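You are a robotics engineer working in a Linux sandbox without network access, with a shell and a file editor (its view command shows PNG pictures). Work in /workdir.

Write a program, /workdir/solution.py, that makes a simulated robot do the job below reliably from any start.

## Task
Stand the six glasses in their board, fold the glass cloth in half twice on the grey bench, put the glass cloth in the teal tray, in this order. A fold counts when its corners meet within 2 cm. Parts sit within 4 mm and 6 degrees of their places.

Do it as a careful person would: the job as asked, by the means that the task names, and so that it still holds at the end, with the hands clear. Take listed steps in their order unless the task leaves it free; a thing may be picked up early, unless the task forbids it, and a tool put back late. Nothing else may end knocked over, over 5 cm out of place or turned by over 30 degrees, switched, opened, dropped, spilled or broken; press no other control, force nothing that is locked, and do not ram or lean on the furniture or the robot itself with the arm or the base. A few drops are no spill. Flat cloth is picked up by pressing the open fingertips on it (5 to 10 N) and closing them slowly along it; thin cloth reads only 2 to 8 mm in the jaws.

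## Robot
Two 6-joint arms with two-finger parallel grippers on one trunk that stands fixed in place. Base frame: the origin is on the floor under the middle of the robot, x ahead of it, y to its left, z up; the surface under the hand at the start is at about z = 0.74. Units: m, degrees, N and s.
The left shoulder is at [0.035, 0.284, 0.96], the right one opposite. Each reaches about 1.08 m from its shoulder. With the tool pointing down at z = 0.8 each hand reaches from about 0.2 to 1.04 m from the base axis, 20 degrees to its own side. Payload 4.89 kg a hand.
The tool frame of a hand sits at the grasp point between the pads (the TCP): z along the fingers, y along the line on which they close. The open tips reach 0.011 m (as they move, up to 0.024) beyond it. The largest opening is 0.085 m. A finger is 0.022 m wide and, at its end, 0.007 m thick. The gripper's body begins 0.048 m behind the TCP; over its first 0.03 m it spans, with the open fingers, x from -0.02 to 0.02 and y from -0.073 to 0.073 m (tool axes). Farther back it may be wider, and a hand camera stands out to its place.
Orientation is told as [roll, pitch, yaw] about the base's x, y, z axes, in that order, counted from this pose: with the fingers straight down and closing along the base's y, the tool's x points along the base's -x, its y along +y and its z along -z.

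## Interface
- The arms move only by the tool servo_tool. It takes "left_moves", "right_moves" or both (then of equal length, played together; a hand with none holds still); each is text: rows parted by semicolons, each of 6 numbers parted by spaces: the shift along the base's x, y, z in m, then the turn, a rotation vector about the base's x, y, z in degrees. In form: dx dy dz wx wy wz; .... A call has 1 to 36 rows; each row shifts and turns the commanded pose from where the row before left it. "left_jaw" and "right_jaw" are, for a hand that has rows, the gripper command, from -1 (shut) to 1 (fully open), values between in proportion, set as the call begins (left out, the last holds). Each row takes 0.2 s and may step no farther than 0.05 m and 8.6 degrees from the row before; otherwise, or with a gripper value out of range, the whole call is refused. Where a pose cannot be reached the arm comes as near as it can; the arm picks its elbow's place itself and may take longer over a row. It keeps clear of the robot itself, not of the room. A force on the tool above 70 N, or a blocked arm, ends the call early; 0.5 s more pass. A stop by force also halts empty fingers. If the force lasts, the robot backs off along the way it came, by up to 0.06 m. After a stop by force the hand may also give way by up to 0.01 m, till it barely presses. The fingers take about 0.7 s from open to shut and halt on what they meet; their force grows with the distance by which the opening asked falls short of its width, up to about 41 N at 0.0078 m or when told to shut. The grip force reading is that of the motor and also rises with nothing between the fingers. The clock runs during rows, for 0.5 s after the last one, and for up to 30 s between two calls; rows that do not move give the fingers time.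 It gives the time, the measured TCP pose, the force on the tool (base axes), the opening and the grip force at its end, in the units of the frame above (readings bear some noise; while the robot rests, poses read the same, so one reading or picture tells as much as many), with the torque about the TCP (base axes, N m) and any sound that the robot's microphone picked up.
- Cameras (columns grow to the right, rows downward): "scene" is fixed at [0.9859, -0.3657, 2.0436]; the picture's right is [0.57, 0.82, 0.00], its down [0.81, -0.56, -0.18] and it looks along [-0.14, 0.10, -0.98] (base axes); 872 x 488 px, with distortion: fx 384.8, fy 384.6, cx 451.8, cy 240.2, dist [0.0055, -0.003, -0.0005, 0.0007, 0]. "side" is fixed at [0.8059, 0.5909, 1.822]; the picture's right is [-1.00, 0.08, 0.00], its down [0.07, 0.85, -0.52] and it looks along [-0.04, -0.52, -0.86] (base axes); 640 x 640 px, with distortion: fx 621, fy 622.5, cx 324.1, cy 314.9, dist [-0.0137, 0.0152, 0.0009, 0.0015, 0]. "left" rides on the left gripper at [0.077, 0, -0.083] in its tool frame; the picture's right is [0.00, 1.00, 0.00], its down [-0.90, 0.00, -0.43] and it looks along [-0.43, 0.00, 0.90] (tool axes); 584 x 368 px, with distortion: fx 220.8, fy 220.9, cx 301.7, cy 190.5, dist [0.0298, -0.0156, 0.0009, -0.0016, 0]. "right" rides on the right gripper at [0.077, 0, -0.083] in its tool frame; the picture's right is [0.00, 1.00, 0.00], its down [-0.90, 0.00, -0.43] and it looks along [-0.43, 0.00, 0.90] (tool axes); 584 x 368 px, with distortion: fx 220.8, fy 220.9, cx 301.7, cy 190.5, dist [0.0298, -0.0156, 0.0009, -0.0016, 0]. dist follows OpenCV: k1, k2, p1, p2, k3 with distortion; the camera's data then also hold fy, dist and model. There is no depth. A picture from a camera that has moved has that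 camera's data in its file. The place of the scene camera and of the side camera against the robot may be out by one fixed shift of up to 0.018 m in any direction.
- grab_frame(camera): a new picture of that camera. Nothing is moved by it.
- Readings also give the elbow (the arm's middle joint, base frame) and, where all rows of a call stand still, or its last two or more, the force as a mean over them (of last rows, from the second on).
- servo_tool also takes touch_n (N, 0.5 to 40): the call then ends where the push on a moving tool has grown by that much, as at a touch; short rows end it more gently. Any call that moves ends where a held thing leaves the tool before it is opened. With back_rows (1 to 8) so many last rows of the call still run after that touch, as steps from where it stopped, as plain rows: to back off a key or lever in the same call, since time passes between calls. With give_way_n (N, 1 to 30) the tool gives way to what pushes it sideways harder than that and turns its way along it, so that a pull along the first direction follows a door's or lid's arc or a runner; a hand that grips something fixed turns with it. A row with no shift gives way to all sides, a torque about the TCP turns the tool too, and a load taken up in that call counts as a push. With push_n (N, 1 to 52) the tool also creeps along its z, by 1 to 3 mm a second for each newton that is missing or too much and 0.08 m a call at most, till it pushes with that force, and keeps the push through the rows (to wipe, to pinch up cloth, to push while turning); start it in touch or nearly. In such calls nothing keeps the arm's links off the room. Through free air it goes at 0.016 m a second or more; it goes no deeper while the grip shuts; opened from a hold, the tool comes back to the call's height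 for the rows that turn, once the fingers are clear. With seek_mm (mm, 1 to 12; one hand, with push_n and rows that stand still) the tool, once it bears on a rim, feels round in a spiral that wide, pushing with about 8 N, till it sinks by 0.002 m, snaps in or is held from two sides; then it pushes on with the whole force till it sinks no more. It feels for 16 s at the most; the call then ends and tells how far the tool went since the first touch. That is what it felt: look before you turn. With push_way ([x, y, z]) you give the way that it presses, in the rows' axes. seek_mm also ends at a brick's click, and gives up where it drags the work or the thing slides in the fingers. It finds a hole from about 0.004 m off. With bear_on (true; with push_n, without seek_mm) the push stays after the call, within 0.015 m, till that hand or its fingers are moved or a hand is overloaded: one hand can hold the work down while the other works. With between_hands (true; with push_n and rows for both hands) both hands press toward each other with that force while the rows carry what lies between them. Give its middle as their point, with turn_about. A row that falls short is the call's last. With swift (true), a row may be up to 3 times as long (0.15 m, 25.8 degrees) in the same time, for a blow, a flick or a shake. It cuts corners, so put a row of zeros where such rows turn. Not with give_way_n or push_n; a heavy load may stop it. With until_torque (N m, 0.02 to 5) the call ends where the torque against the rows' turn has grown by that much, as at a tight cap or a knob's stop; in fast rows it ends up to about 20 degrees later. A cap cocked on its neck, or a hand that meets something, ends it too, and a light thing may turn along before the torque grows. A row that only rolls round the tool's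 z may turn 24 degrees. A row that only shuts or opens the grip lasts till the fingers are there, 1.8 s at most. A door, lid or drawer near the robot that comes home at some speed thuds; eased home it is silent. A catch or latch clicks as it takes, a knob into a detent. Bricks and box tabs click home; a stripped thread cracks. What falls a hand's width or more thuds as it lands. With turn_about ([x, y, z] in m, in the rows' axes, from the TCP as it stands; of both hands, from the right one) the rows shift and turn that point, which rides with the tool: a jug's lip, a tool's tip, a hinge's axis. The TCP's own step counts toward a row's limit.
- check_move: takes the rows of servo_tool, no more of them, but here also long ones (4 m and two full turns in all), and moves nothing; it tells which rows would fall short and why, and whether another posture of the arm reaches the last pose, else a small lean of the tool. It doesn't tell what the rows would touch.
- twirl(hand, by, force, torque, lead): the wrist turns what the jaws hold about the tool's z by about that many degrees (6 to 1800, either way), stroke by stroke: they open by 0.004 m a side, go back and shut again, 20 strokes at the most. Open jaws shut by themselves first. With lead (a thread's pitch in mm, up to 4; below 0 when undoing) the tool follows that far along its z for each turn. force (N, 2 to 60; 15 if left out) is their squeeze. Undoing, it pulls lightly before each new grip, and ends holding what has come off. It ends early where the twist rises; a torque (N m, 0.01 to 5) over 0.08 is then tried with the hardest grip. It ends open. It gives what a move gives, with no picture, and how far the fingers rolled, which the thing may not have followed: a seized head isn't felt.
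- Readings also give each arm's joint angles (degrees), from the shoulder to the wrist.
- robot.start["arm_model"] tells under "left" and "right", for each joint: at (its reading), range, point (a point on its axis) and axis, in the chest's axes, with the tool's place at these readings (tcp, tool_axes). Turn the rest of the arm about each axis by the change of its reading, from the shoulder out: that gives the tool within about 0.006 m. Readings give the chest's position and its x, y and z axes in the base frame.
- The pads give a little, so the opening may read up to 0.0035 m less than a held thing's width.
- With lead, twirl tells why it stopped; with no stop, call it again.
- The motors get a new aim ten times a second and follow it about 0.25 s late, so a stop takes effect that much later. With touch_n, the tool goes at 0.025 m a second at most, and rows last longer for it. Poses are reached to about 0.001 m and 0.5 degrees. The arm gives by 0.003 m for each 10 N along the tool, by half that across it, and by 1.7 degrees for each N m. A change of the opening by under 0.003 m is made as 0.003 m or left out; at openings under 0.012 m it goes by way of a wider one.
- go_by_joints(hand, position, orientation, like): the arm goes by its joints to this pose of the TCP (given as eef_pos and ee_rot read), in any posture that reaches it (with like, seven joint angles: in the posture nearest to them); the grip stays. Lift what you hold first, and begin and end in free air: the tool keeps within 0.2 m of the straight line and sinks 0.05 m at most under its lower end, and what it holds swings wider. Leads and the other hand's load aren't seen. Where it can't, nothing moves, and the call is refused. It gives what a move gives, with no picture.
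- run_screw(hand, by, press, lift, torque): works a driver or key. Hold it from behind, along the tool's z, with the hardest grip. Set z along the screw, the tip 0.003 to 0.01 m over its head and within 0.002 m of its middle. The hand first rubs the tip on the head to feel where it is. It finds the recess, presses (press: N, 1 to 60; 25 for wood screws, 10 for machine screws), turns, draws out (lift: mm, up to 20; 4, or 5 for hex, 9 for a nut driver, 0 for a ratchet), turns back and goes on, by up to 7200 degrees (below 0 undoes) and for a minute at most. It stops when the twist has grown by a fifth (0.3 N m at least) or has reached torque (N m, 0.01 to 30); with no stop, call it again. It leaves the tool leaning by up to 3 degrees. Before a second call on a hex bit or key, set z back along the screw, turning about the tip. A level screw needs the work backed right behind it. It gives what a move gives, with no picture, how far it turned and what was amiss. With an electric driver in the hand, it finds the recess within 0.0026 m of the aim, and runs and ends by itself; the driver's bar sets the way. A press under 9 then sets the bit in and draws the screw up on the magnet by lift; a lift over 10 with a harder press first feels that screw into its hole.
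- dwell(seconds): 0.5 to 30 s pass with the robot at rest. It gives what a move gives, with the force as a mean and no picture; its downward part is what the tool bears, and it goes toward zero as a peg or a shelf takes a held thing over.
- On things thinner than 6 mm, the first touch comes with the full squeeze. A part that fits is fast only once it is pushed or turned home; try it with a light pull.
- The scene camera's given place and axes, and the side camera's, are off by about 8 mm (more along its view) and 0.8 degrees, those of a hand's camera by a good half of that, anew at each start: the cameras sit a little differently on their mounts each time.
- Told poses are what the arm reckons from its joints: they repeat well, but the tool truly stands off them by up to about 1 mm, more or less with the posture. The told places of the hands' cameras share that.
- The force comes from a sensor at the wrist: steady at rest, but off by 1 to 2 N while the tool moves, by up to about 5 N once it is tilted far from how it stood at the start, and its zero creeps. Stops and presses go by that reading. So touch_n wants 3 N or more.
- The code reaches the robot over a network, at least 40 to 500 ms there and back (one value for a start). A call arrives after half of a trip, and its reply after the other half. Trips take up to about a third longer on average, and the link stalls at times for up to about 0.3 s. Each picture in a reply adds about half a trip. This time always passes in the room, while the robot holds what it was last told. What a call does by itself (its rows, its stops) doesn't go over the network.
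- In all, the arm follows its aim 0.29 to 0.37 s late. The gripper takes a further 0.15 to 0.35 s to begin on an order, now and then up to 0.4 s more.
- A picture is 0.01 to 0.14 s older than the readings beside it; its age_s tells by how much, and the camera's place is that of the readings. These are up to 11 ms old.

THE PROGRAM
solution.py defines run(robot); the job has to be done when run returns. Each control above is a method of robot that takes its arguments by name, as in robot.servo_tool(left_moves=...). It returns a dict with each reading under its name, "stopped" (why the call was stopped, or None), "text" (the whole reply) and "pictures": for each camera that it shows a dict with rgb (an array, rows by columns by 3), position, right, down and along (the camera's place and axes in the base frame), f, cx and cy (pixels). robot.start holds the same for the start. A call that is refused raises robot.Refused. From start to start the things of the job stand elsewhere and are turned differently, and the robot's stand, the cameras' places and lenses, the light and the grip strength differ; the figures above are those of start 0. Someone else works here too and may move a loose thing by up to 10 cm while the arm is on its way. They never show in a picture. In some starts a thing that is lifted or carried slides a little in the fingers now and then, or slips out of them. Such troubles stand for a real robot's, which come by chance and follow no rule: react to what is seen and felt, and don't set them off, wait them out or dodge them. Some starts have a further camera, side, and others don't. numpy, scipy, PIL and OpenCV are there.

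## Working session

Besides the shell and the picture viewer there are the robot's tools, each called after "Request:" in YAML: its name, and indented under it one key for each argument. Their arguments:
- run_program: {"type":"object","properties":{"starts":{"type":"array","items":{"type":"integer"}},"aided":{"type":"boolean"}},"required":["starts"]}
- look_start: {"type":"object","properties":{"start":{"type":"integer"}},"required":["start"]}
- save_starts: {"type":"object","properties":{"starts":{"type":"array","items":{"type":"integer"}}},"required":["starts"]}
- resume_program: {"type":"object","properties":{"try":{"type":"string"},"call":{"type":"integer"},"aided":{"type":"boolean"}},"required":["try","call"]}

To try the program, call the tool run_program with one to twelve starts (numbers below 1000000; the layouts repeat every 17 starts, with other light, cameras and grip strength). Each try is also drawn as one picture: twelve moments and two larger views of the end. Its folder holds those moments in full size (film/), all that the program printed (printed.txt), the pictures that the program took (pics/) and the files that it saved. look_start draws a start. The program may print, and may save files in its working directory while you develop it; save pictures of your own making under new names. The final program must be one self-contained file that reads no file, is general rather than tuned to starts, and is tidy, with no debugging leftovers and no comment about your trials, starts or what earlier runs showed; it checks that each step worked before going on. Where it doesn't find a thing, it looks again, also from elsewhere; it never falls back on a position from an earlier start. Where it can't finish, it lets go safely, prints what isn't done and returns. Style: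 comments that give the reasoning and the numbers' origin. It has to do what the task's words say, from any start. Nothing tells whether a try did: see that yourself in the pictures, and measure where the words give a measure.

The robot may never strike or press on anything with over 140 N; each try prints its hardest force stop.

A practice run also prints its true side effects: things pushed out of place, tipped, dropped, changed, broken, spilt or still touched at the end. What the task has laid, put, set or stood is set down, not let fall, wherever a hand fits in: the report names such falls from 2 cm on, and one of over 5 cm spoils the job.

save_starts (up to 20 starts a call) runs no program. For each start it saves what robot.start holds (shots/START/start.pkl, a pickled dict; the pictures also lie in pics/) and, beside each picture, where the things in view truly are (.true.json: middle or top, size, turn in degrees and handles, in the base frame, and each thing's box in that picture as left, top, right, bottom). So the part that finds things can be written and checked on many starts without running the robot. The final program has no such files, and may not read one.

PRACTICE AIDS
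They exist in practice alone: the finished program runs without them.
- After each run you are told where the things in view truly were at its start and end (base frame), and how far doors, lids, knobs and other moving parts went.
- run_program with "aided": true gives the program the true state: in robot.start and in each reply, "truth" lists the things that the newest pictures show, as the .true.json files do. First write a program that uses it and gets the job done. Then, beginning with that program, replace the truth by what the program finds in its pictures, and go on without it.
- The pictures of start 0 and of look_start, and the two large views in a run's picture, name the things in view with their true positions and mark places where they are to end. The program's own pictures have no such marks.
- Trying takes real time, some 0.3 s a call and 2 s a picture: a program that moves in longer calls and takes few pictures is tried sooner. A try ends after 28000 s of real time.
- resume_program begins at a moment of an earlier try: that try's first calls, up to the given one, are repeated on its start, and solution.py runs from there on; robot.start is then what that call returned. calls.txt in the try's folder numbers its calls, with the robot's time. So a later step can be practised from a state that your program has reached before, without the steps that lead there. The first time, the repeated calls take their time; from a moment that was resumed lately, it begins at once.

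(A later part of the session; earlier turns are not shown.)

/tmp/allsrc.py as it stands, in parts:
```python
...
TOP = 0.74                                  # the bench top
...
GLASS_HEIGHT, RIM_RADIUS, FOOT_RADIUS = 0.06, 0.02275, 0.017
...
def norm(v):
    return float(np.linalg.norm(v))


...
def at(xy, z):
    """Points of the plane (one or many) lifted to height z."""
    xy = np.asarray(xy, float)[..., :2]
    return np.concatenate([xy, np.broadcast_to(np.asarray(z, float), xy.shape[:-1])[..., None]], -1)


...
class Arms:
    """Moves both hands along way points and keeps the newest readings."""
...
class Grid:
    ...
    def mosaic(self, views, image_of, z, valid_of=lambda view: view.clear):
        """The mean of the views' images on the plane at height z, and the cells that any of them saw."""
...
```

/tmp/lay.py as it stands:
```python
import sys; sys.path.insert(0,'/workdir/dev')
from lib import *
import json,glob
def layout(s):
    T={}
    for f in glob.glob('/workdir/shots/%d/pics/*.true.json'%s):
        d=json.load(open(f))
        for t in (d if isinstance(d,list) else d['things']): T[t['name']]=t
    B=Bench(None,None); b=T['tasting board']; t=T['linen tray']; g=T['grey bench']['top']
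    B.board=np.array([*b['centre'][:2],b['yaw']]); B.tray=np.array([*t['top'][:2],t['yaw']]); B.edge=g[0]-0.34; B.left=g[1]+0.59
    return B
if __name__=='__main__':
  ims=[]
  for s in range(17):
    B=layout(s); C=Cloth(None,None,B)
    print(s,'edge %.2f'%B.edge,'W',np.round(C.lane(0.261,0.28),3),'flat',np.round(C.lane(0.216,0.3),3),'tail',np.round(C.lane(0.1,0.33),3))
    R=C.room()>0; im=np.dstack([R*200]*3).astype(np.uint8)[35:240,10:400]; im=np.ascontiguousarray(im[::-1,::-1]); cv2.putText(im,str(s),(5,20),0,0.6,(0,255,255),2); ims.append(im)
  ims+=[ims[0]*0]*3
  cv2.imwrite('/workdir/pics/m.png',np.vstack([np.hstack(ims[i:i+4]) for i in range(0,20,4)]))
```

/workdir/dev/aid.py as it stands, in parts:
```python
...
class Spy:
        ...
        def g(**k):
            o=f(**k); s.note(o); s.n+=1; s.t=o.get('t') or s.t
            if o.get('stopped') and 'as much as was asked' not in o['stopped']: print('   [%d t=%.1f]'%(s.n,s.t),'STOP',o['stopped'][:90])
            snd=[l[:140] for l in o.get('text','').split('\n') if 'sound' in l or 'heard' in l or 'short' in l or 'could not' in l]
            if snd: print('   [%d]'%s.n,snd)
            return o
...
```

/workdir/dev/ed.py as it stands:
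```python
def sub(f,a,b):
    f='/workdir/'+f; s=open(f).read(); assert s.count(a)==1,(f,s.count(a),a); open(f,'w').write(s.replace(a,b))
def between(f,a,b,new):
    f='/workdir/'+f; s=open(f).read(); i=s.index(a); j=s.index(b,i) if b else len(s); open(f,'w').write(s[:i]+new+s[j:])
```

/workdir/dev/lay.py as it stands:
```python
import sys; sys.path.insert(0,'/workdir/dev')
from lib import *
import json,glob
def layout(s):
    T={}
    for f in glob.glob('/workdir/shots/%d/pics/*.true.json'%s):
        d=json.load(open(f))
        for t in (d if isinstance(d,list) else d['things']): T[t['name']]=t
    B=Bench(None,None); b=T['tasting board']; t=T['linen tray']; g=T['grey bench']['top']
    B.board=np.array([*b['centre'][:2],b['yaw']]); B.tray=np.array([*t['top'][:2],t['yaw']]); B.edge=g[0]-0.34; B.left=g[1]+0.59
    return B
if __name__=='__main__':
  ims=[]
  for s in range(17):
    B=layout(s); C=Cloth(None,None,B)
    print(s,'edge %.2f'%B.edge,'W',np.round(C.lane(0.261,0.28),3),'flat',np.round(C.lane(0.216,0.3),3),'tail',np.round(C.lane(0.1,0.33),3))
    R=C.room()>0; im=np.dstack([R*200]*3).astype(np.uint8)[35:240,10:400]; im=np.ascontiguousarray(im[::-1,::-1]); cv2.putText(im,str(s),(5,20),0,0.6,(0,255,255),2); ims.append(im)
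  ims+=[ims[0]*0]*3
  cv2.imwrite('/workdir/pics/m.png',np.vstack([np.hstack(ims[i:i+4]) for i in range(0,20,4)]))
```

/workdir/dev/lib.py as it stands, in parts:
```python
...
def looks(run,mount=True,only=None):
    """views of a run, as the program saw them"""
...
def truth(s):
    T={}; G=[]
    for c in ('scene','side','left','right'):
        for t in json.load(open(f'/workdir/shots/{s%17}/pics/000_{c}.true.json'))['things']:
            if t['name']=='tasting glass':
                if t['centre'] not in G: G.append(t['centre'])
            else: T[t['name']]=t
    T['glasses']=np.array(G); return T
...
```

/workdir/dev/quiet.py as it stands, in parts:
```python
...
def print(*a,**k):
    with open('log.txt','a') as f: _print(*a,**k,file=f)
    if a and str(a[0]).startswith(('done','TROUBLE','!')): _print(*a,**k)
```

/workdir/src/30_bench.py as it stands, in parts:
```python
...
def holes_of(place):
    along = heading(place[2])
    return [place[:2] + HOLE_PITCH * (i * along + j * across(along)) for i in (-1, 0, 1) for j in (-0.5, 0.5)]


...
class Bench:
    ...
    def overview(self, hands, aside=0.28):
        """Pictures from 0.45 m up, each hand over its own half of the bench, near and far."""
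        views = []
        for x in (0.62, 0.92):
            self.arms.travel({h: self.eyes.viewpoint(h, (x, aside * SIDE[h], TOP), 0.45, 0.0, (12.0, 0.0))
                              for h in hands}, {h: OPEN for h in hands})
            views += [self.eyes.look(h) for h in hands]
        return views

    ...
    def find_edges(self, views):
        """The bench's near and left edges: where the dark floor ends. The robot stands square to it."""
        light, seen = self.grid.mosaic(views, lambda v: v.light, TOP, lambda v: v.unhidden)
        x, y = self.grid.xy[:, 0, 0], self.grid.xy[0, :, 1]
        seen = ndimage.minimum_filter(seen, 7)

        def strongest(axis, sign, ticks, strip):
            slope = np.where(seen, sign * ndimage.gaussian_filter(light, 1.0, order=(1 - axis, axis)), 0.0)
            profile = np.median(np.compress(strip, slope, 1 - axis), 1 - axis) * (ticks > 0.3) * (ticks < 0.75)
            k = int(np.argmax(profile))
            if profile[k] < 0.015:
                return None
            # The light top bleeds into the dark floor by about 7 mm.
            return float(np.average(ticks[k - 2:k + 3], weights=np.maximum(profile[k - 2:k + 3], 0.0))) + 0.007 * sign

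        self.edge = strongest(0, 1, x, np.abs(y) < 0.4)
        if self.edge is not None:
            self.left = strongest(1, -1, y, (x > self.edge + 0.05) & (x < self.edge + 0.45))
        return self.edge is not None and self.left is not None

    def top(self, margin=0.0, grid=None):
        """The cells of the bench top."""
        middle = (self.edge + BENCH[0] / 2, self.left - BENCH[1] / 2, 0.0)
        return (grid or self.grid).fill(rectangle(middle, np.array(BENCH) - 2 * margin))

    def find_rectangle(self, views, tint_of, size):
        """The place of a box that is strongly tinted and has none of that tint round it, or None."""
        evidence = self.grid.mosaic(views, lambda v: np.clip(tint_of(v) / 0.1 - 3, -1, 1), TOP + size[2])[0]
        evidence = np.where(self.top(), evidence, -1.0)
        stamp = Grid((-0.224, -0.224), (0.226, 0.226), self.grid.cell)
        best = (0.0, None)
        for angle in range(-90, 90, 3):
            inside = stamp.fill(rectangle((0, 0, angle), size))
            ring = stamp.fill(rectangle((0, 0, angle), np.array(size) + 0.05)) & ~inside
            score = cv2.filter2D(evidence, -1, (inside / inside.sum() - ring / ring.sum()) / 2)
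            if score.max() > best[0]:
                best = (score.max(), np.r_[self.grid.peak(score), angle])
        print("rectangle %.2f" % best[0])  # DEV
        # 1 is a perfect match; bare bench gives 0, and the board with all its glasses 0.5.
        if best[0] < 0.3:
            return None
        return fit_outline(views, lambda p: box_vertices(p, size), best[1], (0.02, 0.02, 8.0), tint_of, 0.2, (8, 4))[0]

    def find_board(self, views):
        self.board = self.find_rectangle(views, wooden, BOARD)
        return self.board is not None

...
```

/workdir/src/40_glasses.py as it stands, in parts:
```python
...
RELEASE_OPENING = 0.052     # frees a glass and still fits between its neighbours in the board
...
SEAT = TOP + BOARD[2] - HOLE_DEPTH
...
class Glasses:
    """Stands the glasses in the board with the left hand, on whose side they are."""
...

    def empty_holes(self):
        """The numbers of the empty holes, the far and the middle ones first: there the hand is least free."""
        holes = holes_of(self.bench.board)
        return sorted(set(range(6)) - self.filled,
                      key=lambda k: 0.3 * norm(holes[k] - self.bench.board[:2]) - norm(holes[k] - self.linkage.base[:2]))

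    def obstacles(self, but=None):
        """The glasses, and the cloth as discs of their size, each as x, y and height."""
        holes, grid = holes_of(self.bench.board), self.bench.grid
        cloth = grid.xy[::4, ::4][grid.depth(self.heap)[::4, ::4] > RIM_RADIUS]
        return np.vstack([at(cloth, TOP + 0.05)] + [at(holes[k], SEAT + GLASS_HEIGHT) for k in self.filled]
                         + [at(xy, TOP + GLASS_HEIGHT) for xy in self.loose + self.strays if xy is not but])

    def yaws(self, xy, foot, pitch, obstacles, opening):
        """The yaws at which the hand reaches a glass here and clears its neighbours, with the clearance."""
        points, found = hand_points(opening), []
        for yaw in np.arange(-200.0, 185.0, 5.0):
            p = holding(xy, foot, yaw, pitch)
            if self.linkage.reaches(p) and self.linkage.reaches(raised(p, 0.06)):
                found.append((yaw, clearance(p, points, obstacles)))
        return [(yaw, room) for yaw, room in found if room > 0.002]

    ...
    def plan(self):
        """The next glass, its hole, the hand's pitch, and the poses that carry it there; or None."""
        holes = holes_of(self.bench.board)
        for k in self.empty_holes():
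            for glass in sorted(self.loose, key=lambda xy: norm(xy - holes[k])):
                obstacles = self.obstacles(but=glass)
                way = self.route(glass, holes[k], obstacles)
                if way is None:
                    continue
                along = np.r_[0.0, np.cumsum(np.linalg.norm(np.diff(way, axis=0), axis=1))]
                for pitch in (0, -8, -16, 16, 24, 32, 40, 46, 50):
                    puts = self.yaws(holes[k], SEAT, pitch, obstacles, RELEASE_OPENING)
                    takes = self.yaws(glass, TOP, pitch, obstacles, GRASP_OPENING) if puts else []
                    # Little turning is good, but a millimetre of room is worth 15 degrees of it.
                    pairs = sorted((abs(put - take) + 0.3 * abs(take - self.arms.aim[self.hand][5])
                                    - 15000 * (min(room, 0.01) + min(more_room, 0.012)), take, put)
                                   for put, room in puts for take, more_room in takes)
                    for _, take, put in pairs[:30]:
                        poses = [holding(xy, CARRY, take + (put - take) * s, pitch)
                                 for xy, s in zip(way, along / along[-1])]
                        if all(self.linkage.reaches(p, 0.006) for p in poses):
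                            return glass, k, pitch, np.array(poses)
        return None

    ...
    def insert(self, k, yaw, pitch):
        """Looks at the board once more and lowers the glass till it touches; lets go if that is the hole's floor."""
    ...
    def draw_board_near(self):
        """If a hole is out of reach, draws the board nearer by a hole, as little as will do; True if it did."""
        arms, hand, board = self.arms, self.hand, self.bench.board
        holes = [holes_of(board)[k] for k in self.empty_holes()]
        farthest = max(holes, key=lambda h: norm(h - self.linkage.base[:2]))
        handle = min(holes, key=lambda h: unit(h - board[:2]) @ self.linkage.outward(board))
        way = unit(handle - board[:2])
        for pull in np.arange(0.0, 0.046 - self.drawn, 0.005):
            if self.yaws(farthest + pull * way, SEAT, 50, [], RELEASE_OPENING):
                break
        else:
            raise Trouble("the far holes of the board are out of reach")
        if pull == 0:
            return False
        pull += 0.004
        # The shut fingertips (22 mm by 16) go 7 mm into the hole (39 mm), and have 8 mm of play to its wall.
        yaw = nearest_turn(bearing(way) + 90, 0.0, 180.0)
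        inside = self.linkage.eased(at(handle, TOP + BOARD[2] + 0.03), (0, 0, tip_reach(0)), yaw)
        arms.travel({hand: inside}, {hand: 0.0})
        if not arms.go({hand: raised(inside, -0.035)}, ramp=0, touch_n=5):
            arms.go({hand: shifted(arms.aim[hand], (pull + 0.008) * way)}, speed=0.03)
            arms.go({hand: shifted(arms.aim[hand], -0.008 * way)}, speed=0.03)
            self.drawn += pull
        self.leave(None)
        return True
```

```bash
cd /workdir; python3 - <<'E'
import sys; sys.path.insert(0,'dev')
from ed import *
f='src/40_glasses.py'
between(f,'    def empty_holes(self):','    def obstacles(','''    def empty_holes(self):
        """The numbers of the empty holes in the order to fill them.

        The far and the middle ones come first, as the hand is least free there. But a hole may only be
        left till later if the hand still fits between the glasses that will then stand round it.
        """
        holes = holes_of(self.bench.board)
        waiting = sorted(set(range(6)) - self.filled,
                         key=lambda k: norm(holes[k] - self.linkage.base[:2]) - 0.3 * norm(holes[k] - self.bench.board[:2]))

        def can_wait(k):
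            others = [at(holes[j], SEAT + GLASS_HEIGHT) for j in self.filled | set(waiting) if j != k]
            return any(self.yaws(holes[k], SEAT, pitch, others, RELEASE_OPENING) for pitch in PITCHES)

        order = []
        while waiting:
            order.insert(0, next(filter(can_wait, waiting), waiting[0]))
            waiting.remove(order[0])
        return order

''')
sub(f,'for pitch in (0, -8, -16, 16, 24, 32, 40, 46, 50):','for pitch in PITCHES:')
sub(f,'LYING = ','PITCHES = (0, -8, -16, 16, 24, 32, 40, 46, 50)      # upright if it can be; far holes need the fingers swung outward\nLYING = ')
sub(f,'self.yaws(farthest + pull * way, SEAT, 50, [], RELEASE_OPENING)','self.yaws(farthest + pull * way, SEAT, 50 if self.drawn else 46, [], RELEASE_OPENING)')
f='src/30_bench.py'
sub(f,'for x in (0.62, 0.92):','for x in (0.57, 0.9):')
sub(f,'''        evidence = self.grid.mosaic(views, lambda v: np.clip(tint_of(v) / 0.1 - 3, -1, 1), TOP + size[2])[0]
        evidence = np.where(self.top(), evidence, -1.0)''','''        evidence, seen = self.grid.mosaic(views, lambda v: np.clip(tint_of(v) / 0.1 - 3, -1, 1), TOP + size[2])
        evidence = np.where(self.top() & seen, evidence, -1.0)''')
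sub(f,'''bare bench gives 0, and the board with all its glasses 0.5.
        if best[0] < 0.3:''','''bare bench gives 0, and the board with all its glasses 0.3 to 0.5.
        if best[0] < 0.15:''')
sub(f,'''        self.edge = strongest(0, 1, x, np.abs(y) < 0.4)
        if self.edge is not None:
            self.left = strongest(1, -1, y, (x > self.edge + 0.05) & (x < self.edge + 0.45))
''','''        self.edge = strongest(0, 1, x, np.abs(y) < 0.4) or self.edge
        if self.edge is not None:
            self.left = strongest(1, -1, y, (x > self.edge + 0.05) & (x < self.edge + 0.45)) or self.left
''')
E
cat > /tmp/t.py <<'E'
import sys; sys.path.insert(0,'/workdir/dev')
from lib import *
from lay import layout
import pickle,time
def sim(s,board=None):
    st=pickle.load(open('/workdir/shots/%d/start.pkl'%s,'rb'))
    class R: start=st
    A=Arms(R); B=layout(s); G=Glasses(A,None,B); G.heap=np.zeros(B.grid.shape,bool)
    G.loose=[g[:2] for g in truth(s)['glasses']]
    if board is not None: B.board=np.array(board)
    out=[]; t=time.time()
    while p:=G.plan():
        G.loose=[g for g in G.loose if g is not p[0]]; G.filled.add(p[1]); out.append(p[1:3]); A.aim['left']=p[3][-1]
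    print(s,board,out,'%.1f s'%(time.time()-t))
for x in (1.062,1.058,1.054,1.05): sim(8,[x,0.209,81.])
for s in (15,9,3,13): sim(s)
V=looks('045_start28',only=(154,156)); B=layout(11); B.find_board(V); print(B.board)
E
python3 /tmp/t.py
```

```text
8 [1.062, 0.209, 81.0] [(0, 46), (2, 46), (4, 46), (3, 24), (1, 32), (5, 24)] 1.6 s
8 [1.058, 0.209, 81.0] [(0, 46), (2, 46), (4, 40), (3, 24), (1, 32), (5, 24)] 1.4 s
8 [1.054, 0.209, 81.0] [(2, 40), (0, 50), (4, 40), (3, 24), (1, 24), (5, 24)] 1.3 s
8 [1.05, 0.209, 81.0] [(2, 40), (0, 46), (4, 40), (3, 24), (1, 24), (5, 24)] 1.3 s
15 None [(5, 46), (4, 40), (3, 24), (2, 24), (1, -8), (0, -8)] 0.8 s
9 None [(4, 24), (5, 24), (2, -8), (3, -8), (0, 0), (1, 0)] 0.7 s
3 None [(0, -16), (1, -8), (2, 0), (3, 0), (4, 0), (5, 0)] 0.7 s
13 None [(1, 0), (0, 0), (3, 0), (2, 0), (5, 0), (4, 0)] 0.7 s
rectangle 0.32
[  0.9189   0.1963 -13.8125]
```

```bash
cd /workdir && wc -l src/*.py dev/*.py dev/*.sh && cat src/10_core.py
```

```text
   277 src/10_core.py
   248 src/20_cam.py
   187 src/30_bench.py
   408 src/40_glasses.py
   133 src/50_sheet.py
   367 src/60_cloth.py
    27 dev/aid.py
    29 dev/base0.py
    28 dev/cdev.py
   161 dev/cl.py
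    26 dev/e1.py
     4 dev/ed.py
    19 dev/lay.py
    36 dev/lib.py
    11 dev/mkstate.py
    25 dev/mock.py
    12 dev/mont.py
    12 dev/mt.py
    48 dev/qg.py
     5 dev/quiet.py
    12 dev/show.py
     1 dev/state.py
    16 dev/t1.py
    11 dev/t2.py
     9 dev/t_cl.py
    15 dev/t_lay.py
    25 dev/t_room.py
     7 dev/x.py
    49 dev/x_glass.py
     2 dev/b.sh
     3 dev/build.sh
     8 dev/cl.sh
  2221 total
import itertools
import math

import cv2
import numpy as np
from scipy import ndimage
from scipy.optimize import least_squares
from scipy.spatial.transform import Rotation

HANDS = ("left", "right")
SIDE = {"left": 1.0, "right": -1.0}
OTHER = {"left": "right", "right": "left"}

# From the robot's description.
TOP = 0.74                                  # the bench top
OPEN = 0.085                                # the largest opening
TOOL_DOWN = np.diag([-1.0, 1.0, -1.0])      # the tool's axes with the fingers straight down
CAMERA = np.array([0.077, 0.0, -0.083])     # a hand's camera in the tool's axes

# The things of the job, as measured.
BENCH = (0.68, 1.18)
BOARD = (0.196, 0.132, 0.02)
HOLE_PITCH, HOLE_DEPTH = 0.064, 0.014
GLASS_HEIGHT, RIM_RADIUS, FOOT_RADIUS = 0.06, 0.02275, 0.017
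TRAY = (0.30, 0.23, 0.025)
TRAY_FLOOR = TOP + 0.004
LONG, SHORT = 0.432, 0.294                  # the cloth's sides


class Trouble(Exception):
    """A step that cannot be done; the text says why."""


class Mishap(Exception):
    """A step with the cloth that went wrong and can be tried anew."""


# ---------------------------------------------------------------- geometry

def norm(v):
    return float(np.linalg.norm(v))


def unit(v):
    v = np.asarray(v, float)
    return v / max(norm(v), 1e-9)


def heading(degrees):
    return np.array([math.cos(math.radians(degrees)), math.sin(math.radians(degrees))])


def bearing(v):
    return math.degrees(math.atan2(v[1], v[0]))


def across(v):
    return np.array([-v[1], v[0]])


def wrap(degrees, period=360.0):
    return (degrees + period / 2) % period - period / 2


def nearest_turn(degrees, near, period=360.0):
    return near + wrap(degrees - near, period)


def at(xy, z):
    """Points of the plane (one or many) lifted to height z."""
    xy = np.asarray(xy, float)[..., :2]
    return np.concatenate([xy, np.broadcast_to(np.asarray(z, float), xy.shape[:-1])[..., None]], -1)


def rectangle(place, size):
    """Corners, counter-clockwise, of a rectangle at (x, y, bearing of its first side)."""
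    signs = np.array([(1, 1), (-1, 1), (-1, -1), (1, -1)]) * np.array(size[:2]) / 2
    along = heading(place[2])
    return np.asarray(place[:2]) + signs[:, :1] * along + signs[:, 1:] * across(along)


# A hand's pose is six numbers: the TCP, the lean (the way in which the fingers swing out of the
# vertical, as long as its angle in degrees) and the yaw. The yaw is not wrapped, so it tells which way
# round to turn. The jaws close across heading(yaw), and the camera sits on the side of -heading(yaw).

def pose(xy, z, yaw=0.0, lean=(0.0, 0.0)):
    return np.array([xy[0], xy[1], z, lean[0], lean[1], yaw], float)


def swing(lean):
    """The rotation that swings a downward axis out by a lean."""
    return Rotation.from_rotvec([lean[1], -lean[0], 0.0], degrees=True)


def turn_of(p):
    return swing(p[3:5]) * Rotation.from_euler("z", p[5], degrees=True)


def axes(p):
    """The tool's axes (columns) at a pose."""
    return turn_of(p).as_matrix() @ TOOL_DOWN


def shifted(p, xy=(0.0, 0.0), up=0.0):
    return p + np.array([xy[0], xy[1], up, 0, 0, 0])


def raised(p, up):
    return shifted(p, up=up)


def placed(point, in_tool, yaw, lean):
    """The pose that brings a point of the tool to a point of the room."""
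    p = pose(point, point[2], yaw, lean)
    p[:3] -= axes(p) @ np.asarray(in_tool, float)
    return p


def tip_reach(opening):
    """How far the fingertips stand beyond the TCP: they swing forward as they close (measured by touch)."""
    return float(np.interp(opening, [0, 0.02, 0.043, 0.066, OPEN], [0.024, 0.0236, 0.0217, 0.017, 0.011]))


def finger_boxes(opening):
    """Both fingers as boxes (ranges of x, y, z) in the tool's axes; the links are judged from pictures."""
    half, end = opening / 2, tip_reach(opening)
    finger = [((-0.011, 0.011), (half - 0.001, half + 0.008), (end - 0.015, end)),
              ((-0.012, 0.012), (half - 0.001, half + 0.013), (end - 0.038, end - 0.015)),
              ((-0.016, 0.016), (half - 0.001, half + 0.024), (end - 0.055, end - 0.038)),
              ((-0.020, 0.020), (half - 0.003, half + 0.034), (end - 0.075, end - 0.055))]
    return finger + [(x, (-y[1], -y[0]), z) for x, y, z in finger]


# ---------------------------------------------------------------- the arms

class Linkage:
    """Reach of one arm in the posture that it starts in, from the link lengths in arm_model."""

    def __init__(self, hand, start):
        model = start["arm_model"][hand]
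        points = np.array(model["point"]) + start["chest position"]
        self.side = SIDE[hand]
        self.base = points[0]
        lift_axis = np.array(model["axis"][1])
        upper = points[3] - points[1]
        self.span = norm(upper - lift_axis * (upper @ lift_axis)) + norm(points[4] - points[3])
        self.offset = abs((points[5] - self.base) @ lift_axis)
        to_tcp = np.array(model["tcp"]) + start["chest position"] - points[5]
        self.tool = abs(to_tcp @ np.array(model["axis"][6]))
        self.knuckle = math.sqrt(to_tcp @ to_tcp - self.tool ** 2)

    def outward(self, xy):
        return unit(np.asarray(xy)[:2] - self.base[:2])

    def reaches(self, p, spare=0.01):
        """True if the elbow stays a little bent, the last joint within 170 of its 175 degrees, and the
        wrist (0.06 m thick from its middle) above the glasses."""
        z = axes(p)[:, 2]
        wrist = p[:3] - self.tool * z
        out = (wrist - self.base)[:2]
        turn = bearing(out) + self.side * math.degrees(math.asin(min(1.0, self.offset / norm(out))))
        normal = at(across(heading(turn)), 0.0)
        joint = wrist - self.knuckle * unit(np.cross(z, normal)) + self.side * self.offset * normal
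        return norm(joint - self.base) <= self.span - spare and abs(p[5] - turn) <= 170.0 and joint[2] >= TOP + 0.13

    def eased(self, point, in_tool, yaw, lean=(0.0, 0.0), most=50):
        """Like placed, with the fingers swung outward as far as it takes to reach; None if that fails."""
        for degrees in range(0, most + 1, 2):
            p = placed(point, in_tool, yaw, np.asarray(lean) + degrees * self.outward(point))
            if self.reaches(p, 0.015):
                return p
        return None


class Arms:
    """Moves both hands along way points and keeps the newest readings."""

    def __init__(self, robot):
        self.robot = robot
        self.reading = robot.start
        self.linkage = {h: Linkage(h, robot.start) for h in HANDS}
        self.aim = {h: np.zeros(6) for h in HANDS}
        self.resync()

    def measured(self, hand):
        turn = Rotation.from_euler("xyz", self.reading[hand + "_ee_rot"], degrees=True)
        down = turn.apply([0.0, 0.0, -1.0])
        lean = unit(down[:2]) * math.degrees(math.atan2(norm(down[:2]), -down[2]))
        yaw = bearing((swing(lean).inv() * turn).apply([1.0, 0.0, 0.0]))
        place = self.reading[hand + "_eef_pos"]
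        return pose(place, place[2], nearest_turn(yaw, self.aim[hand][5]), lean)

    def width(self, hand):
        return self.reading[hand + "_grip_width"]

    def force(self, hand):
        return np.array(self.reading.get(hand + "_mean force", self.reading[hand + "_contact_force"]))

    def resync(self, hands=HANDS):
        """Takes the resting pose in free air as the commanded one, so that errors do not add up."""
        for h in hands:
            self.aim[h] = self.measured(h)

    def go(self, ways, speed=0.23, opening=None, wait=0, ramp=1, **options):
        """Moves the hands through their way points together; returns why it was stopped, or None.

        ways maps a hand to one pose or a list of poses (lists of equal length). speed is in m/s,
        opening (m, by hand) is set as the move begins, wait adds so many rows at rest, and the speed
        builds up and dies down over ramp rows, which keeps what is carried from swinging.
        """
        tracks = {h: np.vstack([self.aim[h], np.reshape(w, (-1, 6))]) for h, w in ways.items()}
        # A row lasts 0.2 s and may hold 0.05 m and 8.6 degrees; 7 leaves room for turns about two axes.
        legs = np.max([np.maximum(np.linalg.norm(np.diff(t[:, :3], axis=0), axis=1) / (0.2 * speed),
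                                  np.linalg.norm(np.diff(t[:, 3:], axis=0), axis=1) / 7.0)
                       for t in tracks.values()], axis=0)
        knots = np.concatenate([[0.0], np.cumsum(legs + 1e-9)])
        pace = np.ones(0)
        while pace.sum() < knots[-1] - 1e-6:
            row = np.arange(1, len(pace) + 2)
            pace = np.minimum(1.0, np.minimum(row, row[::-1]) / (ramp + 1))
        marks = np.concatenate([[0.0], np.cumsum(pace) / max(pace.sum(), 1e-9) * knots[-1],
                                [knots[-1]] * (wait if len(pace) else max(wait, 1))])
        poses = {h: np.stack([np.interp(marks, knots, t[:, k]) for k in range(6)], 1) for h, t in tracks.items()}
        jaws = {h + "_jaw": float(np.clip(2 * w / OPEN - 1, -1, 1)) for h, w in (opening or {}).items()}
        for first in range(0, len(marks) - 1, 36):
            part = {h: p[first:first + 37] for h, p in poses.items()}
            rows = {h + "_moves": self.rows(p) for h, p in part.items()}
            self.reading = self.robot.servo_tool(**rows, **jaws, **options)
            stopped = self.reading["stopped"]
            for h, p in part.items():
                self.aim[h] = p[-1].copy()
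                if stopped or "push_n" in options:
                    # The robot has put the commanded pose where the tool got to, less the arm's give
                    # of 0.3 mm for each newton.
                    self.aim[h][:3] = self.measured(h)[:3]
                    self.aim[h][2] -= 0.0003 * max(0.0, self.force(h)[2])
                    if stopped and np.ptp(p[:, 3:], axis=0).max() > 0.1:
                        self.aim[h][5] = self.yaw_after_stop(h, p)
                        self.aim[h][3:] = self.measured(h)[3:]
            if stopped:
                return stopped
            jaws = {}
        return None

    def yaw_after_stop(self, hand, poses):
        """The yaw of the row that a stopped hand got to, which tells the whole turns in its reading."""
        now = self.measured(hand)
        return min(poses[:, 5], key=lambda yaw: abs(wrap(yaw - now[5])))

    @staticmethod
    def rows(poses):
        steps = [np.r_[b[:3] - a[:3], (turn_of(b) * turn_of(a).inv()).as_rotvec(degrees=True)]
                 for a, b in zip(poses, poses[1:])]
        return ";".join(" ".join("%.6f" % v for v in step) for step in steps)

    def grip(self, opening, wait=4, **options):
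        """Sets the opening of the hands named, at rest."""
        return self.go({h: self.aim[h] for h in opening}, opening=opening, wait=wait, **options)

    def travel(self, goals, opening=None, clear=TOP + 0.12):
        """Takes empty hands to poses: first up to the height that clears everything, last down."""
        if not goals:
            return

        def lifted(hand, p):
            higher = self.linkage[hand].eased(at(p, clear), (0, 0, 0), p[5], p[3:5]) if p[2] < clear else None
            return p if higher is None else higher

        ways = {h: [lifted(h, self.aim[h]), lifted(h, p), p] for h, p in goals.items()}
        stopped = self.go(ways, opening=opening, wait=1)
        if stopped:
            raise Trouble("an arm was stopped on its way: " + stopped)
        self.resync(goals)

    def park(self, hands=HANDS):
        """Draws the hands back to their own sides, short of the bench and out of the other's way."""
        self.travel({h: pose((0.40, 0.42 * SIDE[h]), TOP + 0.30) for h in hands})
```

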